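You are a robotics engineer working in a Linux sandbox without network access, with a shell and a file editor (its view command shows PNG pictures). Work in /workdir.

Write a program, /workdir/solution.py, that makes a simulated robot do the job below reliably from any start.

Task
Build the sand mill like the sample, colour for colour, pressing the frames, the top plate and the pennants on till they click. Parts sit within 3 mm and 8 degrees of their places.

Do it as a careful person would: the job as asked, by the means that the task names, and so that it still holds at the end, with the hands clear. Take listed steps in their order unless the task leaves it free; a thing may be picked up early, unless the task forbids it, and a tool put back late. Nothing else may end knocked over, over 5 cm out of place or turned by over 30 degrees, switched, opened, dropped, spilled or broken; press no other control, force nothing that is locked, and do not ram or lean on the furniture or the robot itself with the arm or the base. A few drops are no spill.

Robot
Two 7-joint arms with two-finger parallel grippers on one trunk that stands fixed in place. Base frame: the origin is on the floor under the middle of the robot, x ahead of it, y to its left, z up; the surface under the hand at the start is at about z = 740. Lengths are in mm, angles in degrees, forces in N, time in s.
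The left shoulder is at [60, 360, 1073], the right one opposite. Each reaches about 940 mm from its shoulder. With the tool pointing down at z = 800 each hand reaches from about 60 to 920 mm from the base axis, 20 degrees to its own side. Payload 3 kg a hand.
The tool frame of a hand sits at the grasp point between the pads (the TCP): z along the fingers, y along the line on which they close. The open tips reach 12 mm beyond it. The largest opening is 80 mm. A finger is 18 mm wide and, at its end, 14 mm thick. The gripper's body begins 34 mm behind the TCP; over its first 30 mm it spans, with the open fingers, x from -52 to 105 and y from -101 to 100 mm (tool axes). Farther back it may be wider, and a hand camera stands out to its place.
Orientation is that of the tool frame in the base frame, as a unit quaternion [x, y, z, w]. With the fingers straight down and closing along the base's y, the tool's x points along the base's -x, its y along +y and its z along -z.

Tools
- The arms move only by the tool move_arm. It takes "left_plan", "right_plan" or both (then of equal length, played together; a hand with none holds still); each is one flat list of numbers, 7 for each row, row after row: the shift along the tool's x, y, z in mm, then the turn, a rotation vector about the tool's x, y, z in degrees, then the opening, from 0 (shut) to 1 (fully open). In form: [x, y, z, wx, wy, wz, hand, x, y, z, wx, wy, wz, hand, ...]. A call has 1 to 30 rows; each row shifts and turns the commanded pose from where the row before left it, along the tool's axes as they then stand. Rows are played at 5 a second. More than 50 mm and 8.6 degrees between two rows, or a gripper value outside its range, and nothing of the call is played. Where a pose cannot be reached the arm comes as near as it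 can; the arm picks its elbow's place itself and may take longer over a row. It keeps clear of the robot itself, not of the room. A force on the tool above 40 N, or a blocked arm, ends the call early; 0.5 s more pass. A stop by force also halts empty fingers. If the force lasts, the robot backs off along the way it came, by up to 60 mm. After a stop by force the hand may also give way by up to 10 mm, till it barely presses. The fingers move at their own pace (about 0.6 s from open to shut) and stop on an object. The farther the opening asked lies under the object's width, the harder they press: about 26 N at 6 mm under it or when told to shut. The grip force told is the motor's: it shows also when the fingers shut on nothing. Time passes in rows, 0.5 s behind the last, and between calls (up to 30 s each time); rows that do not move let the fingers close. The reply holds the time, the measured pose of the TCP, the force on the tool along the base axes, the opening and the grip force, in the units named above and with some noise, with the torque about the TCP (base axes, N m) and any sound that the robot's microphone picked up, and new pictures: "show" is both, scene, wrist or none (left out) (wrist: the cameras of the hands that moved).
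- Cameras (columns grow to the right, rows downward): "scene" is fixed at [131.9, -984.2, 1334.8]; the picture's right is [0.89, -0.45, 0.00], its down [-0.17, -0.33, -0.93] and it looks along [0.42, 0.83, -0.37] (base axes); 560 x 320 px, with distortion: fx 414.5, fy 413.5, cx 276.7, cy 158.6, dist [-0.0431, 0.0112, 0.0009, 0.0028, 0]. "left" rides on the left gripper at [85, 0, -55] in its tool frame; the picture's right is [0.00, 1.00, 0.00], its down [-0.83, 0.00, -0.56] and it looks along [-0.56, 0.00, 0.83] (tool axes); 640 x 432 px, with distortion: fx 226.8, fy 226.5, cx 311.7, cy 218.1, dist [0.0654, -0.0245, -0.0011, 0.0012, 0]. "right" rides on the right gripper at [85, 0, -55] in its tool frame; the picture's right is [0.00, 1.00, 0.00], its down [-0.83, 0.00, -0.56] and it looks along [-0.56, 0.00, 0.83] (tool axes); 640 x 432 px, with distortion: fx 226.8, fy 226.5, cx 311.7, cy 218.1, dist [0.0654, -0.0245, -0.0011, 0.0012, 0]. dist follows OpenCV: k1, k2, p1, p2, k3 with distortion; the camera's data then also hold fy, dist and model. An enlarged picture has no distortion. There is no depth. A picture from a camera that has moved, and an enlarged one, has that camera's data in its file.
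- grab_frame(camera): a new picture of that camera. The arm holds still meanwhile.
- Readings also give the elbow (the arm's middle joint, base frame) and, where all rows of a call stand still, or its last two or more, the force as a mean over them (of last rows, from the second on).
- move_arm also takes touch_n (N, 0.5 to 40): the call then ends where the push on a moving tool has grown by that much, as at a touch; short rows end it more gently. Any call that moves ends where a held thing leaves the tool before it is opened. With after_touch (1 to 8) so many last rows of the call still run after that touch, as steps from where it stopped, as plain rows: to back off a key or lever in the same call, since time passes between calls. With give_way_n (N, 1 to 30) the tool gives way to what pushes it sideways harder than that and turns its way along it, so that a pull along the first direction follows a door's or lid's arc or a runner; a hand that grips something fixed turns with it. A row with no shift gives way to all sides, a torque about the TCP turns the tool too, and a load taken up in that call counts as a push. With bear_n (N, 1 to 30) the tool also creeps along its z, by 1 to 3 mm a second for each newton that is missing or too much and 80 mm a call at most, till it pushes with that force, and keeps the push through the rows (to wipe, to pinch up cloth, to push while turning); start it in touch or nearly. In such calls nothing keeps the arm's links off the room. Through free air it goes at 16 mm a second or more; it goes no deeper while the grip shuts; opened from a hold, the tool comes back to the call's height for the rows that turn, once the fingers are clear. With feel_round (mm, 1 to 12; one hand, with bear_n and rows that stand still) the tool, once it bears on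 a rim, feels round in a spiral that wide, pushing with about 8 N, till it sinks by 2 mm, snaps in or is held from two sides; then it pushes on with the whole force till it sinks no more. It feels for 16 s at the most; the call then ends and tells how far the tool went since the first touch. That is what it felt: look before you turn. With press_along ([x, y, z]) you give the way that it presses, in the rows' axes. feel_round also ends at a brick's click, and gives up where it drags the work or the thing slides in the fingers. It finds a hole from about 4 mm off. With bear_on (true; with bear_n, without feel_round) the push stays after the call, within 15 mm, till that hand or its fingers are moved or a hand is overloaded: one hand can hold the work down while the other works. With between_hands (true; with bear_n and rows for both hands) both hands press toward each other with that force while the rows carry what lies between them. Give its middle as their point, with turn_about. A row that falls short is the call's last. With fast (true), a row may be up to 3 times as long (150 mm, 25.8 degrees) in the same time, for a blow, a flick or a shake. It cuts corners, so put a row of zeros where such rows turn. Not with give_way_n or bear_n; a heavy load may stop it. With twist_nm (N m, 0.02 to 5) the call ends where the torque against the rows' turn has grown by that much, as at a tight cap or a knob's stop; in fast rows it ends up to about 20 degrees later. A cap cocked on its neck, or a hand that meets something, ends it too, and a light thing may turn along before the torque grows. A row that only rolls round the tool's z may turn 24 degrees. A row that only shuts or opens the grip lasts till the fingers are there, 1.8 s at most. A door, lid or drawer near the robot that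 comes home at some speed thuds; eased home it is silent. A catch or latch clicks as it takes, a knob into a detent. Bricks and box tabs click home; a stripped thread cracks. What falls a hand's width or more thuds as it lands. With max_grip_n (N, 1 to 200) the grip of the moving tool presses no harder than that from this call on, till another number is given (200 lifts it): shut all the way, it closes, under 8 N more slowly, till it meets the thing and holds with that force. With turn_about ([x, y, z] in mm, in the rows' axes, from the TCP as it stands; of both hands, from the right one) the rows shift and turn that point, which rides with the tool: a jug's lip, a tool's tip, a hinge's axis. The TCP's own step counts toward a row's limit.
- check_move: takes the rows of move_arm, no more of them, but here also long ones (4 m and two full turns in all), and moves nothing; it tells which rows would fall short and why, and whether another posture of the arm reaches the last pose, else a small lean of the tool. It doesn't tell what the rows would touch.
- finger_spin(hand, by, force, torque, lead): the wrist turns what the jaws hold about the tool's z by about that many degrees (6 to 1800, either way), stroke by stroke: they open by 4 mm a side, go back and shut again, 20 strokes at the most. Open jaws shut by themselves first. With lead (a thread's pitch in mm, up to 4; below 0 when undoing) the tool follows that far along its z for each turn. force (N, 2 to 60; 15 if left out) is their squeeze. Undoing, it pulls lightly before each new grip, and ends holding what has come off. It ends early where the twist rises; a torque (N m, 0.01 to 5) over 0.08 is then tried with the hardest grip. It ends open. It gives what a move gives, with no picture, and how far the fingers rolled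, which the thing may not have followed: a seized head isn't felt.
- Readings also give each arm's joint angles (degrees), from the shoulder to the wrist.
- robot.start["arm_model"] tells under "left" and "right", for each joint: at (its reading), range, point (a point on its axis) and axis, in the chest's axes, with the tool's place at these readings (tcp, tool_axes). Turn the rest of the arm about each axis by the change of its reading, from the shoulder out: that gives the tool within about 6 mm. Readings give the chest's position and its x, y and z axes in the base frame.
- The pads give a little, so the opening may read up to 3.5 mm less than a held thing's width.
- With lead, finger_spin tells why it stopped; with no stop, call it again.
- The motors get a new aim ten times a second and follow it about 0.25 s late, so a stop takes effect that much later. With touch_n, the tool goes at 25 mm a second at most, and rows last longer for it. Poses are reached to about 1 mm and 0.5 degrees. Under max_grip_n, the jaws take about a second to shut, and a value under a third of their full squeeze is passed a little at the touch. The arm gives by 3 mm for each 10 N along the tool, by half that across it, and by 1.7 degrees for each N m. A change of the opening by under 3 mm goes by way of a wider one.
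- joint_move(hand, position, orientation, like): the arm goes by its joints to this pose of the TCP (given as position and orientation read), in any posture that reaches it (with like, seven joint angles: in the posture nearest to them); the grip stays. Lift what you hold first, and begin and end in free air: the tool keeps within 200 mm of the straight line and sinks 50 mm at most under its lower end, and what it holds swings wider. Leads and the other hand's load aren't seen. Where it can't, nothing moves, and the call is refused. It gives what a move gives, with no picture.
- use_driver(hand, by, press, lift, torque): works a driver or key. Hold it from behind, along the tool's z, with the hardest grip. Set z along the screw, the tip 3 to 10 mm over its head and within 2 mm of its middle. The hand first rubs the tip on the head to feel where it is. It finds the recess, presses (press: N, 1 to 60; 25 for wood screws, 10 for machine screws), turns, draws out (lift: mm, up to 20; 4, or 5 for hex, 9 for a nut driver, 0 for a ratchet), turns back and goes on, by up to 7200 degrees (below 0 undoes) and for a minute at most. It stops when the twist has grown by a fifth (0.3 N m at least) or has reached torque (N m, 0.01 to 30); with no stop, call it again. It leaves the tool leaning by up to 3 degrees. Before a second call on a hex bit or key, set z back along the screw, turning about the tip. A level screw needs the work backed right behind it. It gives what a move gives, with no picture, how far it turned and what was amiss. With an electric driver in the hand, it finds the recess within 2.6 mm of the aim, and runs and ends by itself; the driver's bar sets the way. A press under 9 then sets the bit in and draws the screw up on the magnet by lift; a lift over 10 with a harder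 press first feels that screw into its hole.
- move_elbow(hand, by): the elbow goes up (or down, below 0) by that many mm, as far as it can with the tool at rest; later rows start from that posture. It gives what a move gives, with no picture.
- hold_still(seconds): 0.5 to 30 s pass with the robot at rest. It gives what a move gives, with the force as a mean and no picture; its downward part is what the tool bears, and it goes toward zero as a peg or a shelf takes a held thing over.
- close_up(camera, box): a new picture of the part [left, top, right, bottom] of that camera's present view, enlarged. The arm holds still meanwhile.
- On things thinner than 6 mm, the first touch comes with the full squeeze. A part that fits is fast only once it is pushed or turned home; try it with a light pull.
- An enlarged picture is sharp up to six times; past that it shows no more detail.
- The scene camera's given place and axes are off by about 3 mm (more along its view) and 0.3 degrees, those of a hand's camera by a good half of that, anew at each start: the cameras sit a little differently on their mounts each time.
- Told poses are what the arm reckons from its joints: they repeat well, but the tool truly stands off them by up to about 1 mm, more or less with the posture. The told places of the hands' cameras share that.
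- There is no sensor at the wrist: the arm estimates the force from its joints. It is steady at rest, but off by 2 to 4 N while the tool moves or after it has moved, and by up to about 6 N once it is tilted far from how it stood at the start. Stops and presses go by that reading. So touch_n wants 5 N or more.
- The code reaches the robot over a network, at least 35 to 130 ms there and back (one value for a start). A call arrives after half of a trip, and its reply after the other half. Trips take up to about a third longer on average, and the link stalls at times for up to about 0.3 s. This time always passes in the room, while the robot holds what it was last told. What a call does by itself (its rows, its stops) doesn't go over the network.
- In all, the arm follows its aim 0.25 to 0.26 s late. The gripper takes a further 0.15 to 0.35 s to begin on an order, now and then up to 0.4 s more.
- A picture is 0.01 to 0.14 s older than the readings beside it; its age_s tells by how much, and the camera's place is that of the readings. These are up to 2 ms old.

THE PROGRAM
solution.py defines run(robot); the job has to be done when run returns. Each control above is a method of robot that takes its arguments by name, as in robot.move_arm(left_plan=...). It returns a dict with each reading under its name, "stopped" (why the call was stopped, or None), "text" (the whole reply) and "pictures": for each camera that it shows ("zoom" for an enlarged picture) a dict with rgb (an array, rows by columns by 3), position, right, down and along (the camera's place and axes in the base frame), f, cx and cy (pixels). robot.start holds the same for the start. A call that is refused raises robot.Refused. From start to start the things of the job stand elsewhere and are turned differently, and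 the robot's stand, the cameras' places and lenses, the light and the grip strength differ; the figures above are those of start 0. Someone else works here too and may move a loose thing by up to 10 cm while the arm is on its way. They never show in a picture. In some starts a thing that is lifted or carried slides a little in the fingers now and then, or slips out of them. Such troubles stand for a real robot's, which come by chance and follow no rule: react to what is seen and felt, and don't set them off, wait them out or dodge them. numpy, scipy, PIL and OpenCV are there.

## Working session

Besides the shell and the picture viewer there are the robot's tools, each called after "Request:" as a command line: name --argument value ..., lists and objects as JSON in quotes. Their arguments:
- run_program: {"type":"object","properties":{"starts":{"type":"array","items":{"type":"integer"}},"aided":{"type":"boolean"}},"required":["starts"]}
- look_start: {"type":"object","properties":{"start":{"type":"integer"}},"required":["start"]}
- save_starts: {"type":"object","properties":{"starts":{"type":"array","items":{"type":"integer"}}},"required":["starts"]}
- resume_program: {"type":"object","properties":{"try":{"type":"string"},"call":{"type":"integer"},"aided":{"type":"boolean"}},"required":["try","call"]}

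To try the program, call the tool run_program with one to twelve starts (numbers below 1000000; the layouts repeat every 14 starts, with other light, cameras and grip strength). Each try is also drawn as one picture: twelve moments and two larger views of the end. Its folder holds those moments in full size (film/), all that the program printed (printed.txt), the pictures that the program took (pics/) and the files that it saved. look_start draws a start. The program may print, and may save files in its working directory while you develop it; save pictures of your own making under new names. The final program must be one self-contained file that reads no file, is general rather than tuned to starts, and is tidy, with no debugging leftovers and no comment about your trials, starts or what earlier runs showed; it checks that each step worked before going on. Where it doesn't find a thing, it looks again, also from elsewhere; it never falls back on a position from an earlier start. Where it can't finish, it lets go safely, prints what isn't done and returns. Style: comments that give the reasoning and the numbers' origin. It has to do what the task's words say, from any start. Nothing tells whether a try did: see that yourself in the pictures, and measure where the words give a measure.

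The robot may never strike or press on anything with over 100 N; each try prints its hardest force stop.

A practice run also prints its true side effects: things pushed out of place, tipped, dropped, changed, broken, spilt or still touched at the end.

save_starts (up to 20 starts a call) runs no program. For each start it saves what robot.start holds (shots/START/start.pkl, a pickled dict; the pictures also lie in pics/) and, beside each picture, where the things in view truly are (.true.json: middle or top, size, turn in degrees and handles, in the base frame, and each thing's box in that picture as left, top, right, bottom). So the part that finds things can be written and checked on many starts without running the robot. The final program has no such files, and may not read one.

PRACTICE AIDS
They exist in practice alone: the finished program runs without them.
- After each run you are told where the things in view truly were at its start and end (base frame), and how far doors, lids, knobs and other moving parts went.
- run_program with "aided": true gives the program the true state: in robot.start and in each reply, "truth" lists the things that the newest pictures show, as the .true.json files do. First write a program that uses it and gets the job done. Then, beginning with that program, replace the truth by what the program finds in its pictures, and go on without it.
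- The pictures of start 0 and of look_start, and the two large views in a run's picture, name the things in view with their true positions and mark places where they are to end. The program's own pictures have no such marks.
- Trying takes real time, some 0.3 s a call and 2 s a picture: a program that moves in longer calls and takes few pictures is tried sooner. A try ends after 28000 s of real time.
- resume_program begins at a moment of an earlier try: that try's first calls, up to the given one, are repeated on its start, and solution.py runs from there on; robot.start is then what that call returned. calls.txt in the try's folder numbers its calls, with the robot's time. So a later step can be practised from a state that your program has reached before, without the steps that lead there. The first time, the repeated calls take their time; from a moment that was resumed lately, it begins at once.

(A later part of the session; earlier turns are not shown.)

View /tmp/ends051.png

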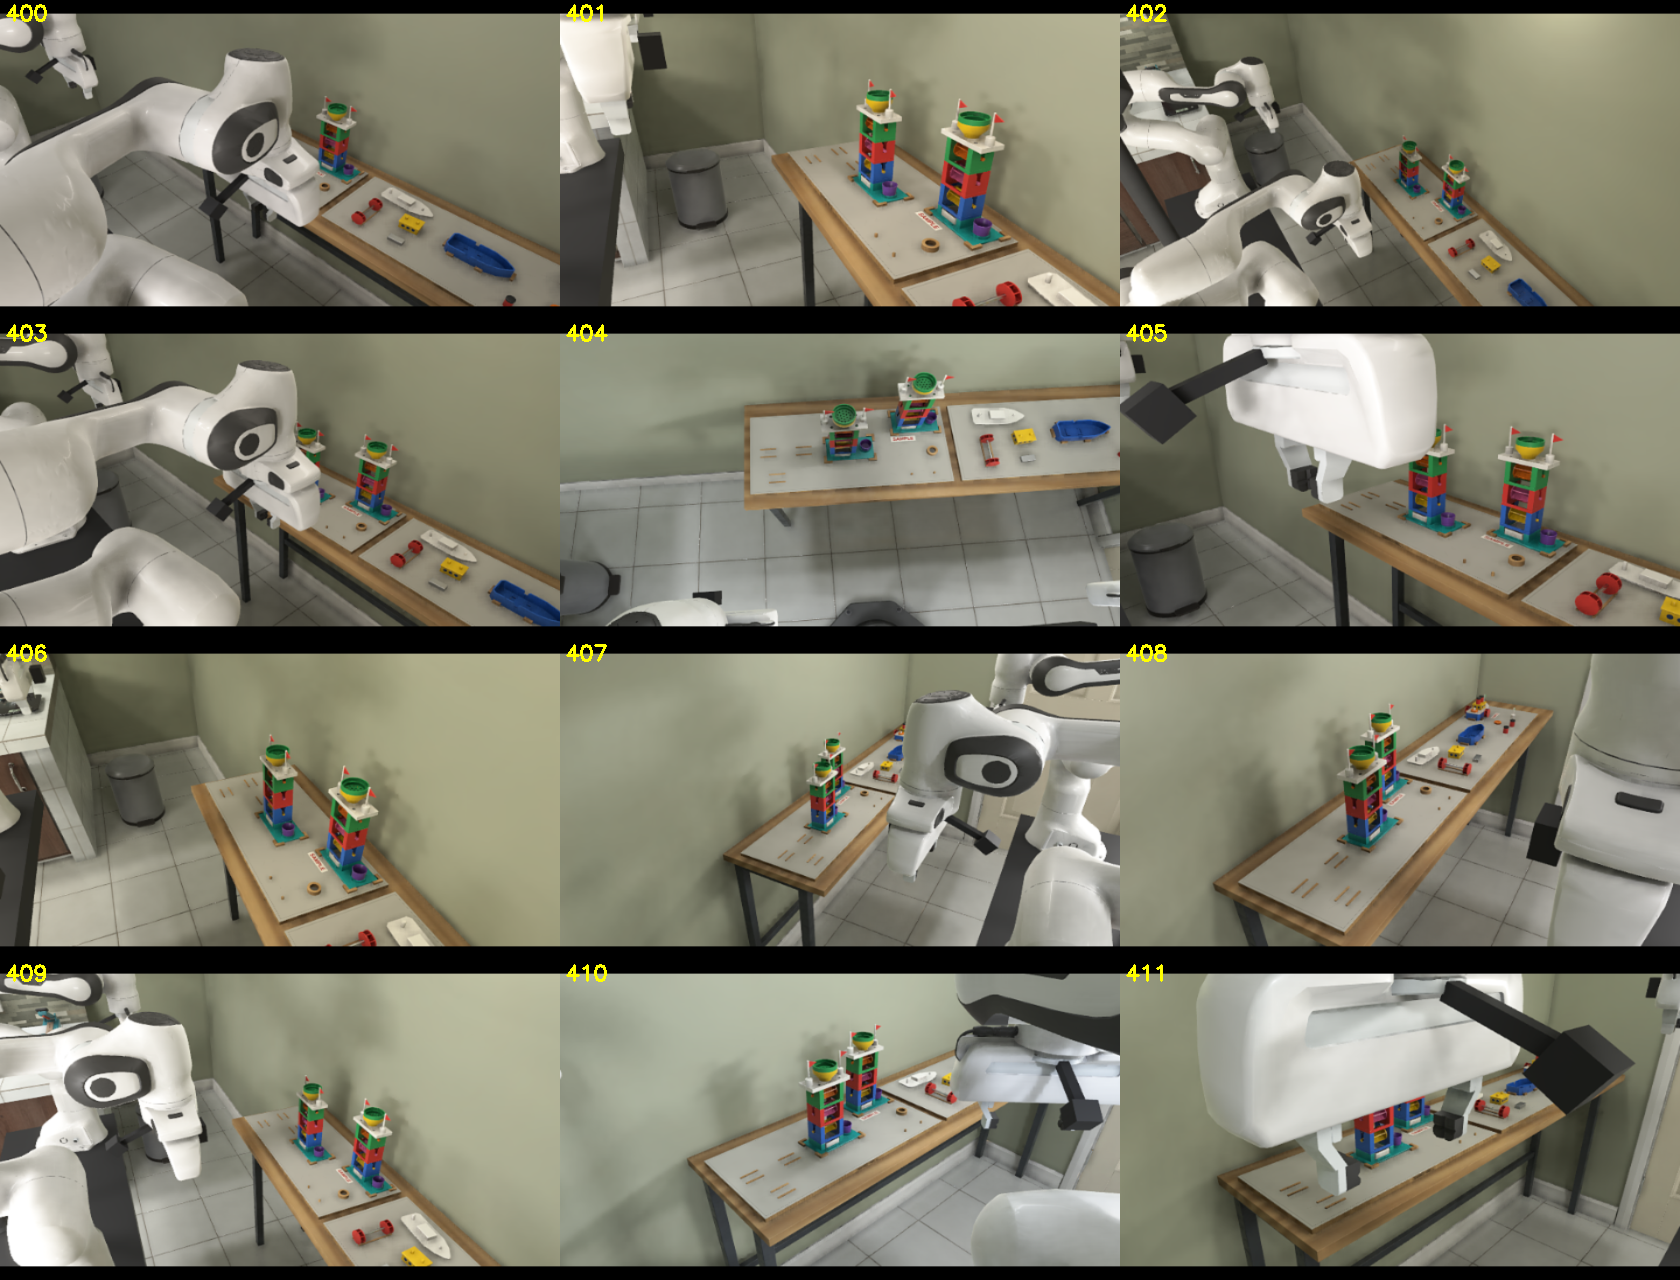

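```bash
cd /workdir && grep -n -i "sample" solution.py; grep -n -B2 -A22 "'blue'" solution.py | sed -n 1,110p
```

```text
1:"""Builds the toy sand mill like its sample.
185:    """Solids with what is needed to see them (edge samples) and to avoid them (surface points)."""
224:        """Edge samples in sight from eye (in the shape's axes), and which of them are contours."""
234:        """Some 80 weighted edge samples as seen from about this eye; kept, to make searches quick."""
376:SAMPLE_AT = (194.5, 78, 0)
383:FIXTURES = ([(CORNER_BLOCKS, shift(at)) for at in ((0, 0, 0), SAMPLE_AT)]
385:            + [(Shape([block((123, 193), (12, 30), (0, 0.2))]), pose())]        # the sample's label
417:def sample(image, pixels):
509:        """The shape's edge samples that can be seen, and their weights: creases are often faint."""
524:        dx, dy = (sample(s, line) for s in self.slopes)
528:        tint = np.max([sample(self.tint(colours), line[:, 1:-1] + k * beside) for k in (-1, 0, 1)], 0)
563:    """How clearly the picture shows each of these edge samples, from 0 to 1."""
586:    dx, dy = (sample(s, grid) for s in view.slopes)
587:    tint = sample(view.tint(colours), grid)
714:            score *= ramp(sample(tint, pixels[None]).mean(), 0.1, 0.4 if k else 0.75)
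782:    return sample(frames, view.project(apply(T, FLAG.points))[None]).mean() < 0.5
800:    within, without = sample(view.tint(('flag',)),
1228:EAVES_X = SAMPLE_AT[0] + TOWER_X - 54                # the sample's top plate juts out 19 mm, to here
1268:    """Which points are by the sample's left side, where its top plate juts out, and over any loose part."""
1270:    return (np.abs(x - EAVES_X) < 13) & (np.abs(y - SAMPLE_AT[1]) < 34) & (z > 65) & (z < ceiling)
1312:        With a ceiling, the room under the sample's eaves counts as free up to that height.
1350:        """The pose, stepped out sideways if it is under the sample's eaves; None if there is no room for that."""
1612:        self.sample = [(p.kind.shape, shift(SAMPLE_AT) @ p.design) for p in (self.foot, *self.parts)]
1617:        return FIXTURES + self.sample + [p.thing for p in (self.foot, *self.parts)
1649:        """Sets the work frame on the bare foot; the sample's foot is too built over to pass for it."""
1694:        """Measures the foot once more from nearer by, reads the sample and finds the loose parts."""
1704:                self.read_sample()
1707:    def read_sample(self):
1708:        """Gives the frames and the wheels their order by the colours seen on the sample."""
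1709:        view = self.arm.look(np.add(SAMPLE_AT, [(-80, -40, 0), (80, 40, PLATE_Z), (80, -40, PLATE_Z)]))
1715:                points = apply(shift(SAMPLE_AT) @ part.design, kind.shape.points[::3])
1716:                pixels = view.project(points[view.in_sight(points, self.sample)])
1718:                    shown[level] = [sample(view.tint(look[0]), pixels[None]).mean() for look in looks]
1594-    parts = [foot, Part(PAN, 'white', foot, (TOWER_X, 0, 4.4)), Part(PAIL, 'purple', foot, (RING_X, 0, 4.4))]
1595-    seat = (TOWER_X, 0, FOOT_TOP)
1596:    for frame_colour, wheel_colour in (('blue', 'yellow'), ('red', 'pink'), ('green', 'orange')):
1597-        base, seat = Part(FRAME, frame_colour, base, seat), (0, 0, FRAME_HEIGHT)
1598-        parts += [base, Part(WHEEL, wheel_colour, base, (0, 0, AXLE_Z))]
1599-    plate = Part(PLATE, 'white', base, seat)
1600-    hopper = Part(HOPPER, 'yellow', plate, (0, 0, 1))
1601-    return (parts + [plate, hopper, Part(SIEVE, 'green', hopper, (0, 0, 33.2))]
1602-            + [Part(PENNANT, 'white red', plate, (44 * a, 0, 10)) for a in (1, -1)])
1603-
1604-
1605-class Bench:
1606-    """The two arms and what is known of the things before them.  One arm works at a time."""
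1607-
1608-    def __init__(self, robot):
1609-        self.arms = [Arm(robot, side, shift(0, 0, BOARD_LEVEL)) for side in ('left', 'right')]
1610-        self.arm = None
1611-        self.foot, *self.parts = mill_parts()
1612-        self.sample = [(p.kind.shape, shift(SAMPLE_AT) @ p.design) for p in (self.foot, *self.parts)]
1613-        self.load = None                             # the part in the hand, and its pose in the tool frame
1614-        self.held = None
1615-
1616-    def things(self, *but):
1617-        return FIXTURES + self.sample + [p.thing for p in (self.foot, *self.parts)
1618-                                         if p.pose is not None and p not in but]
```

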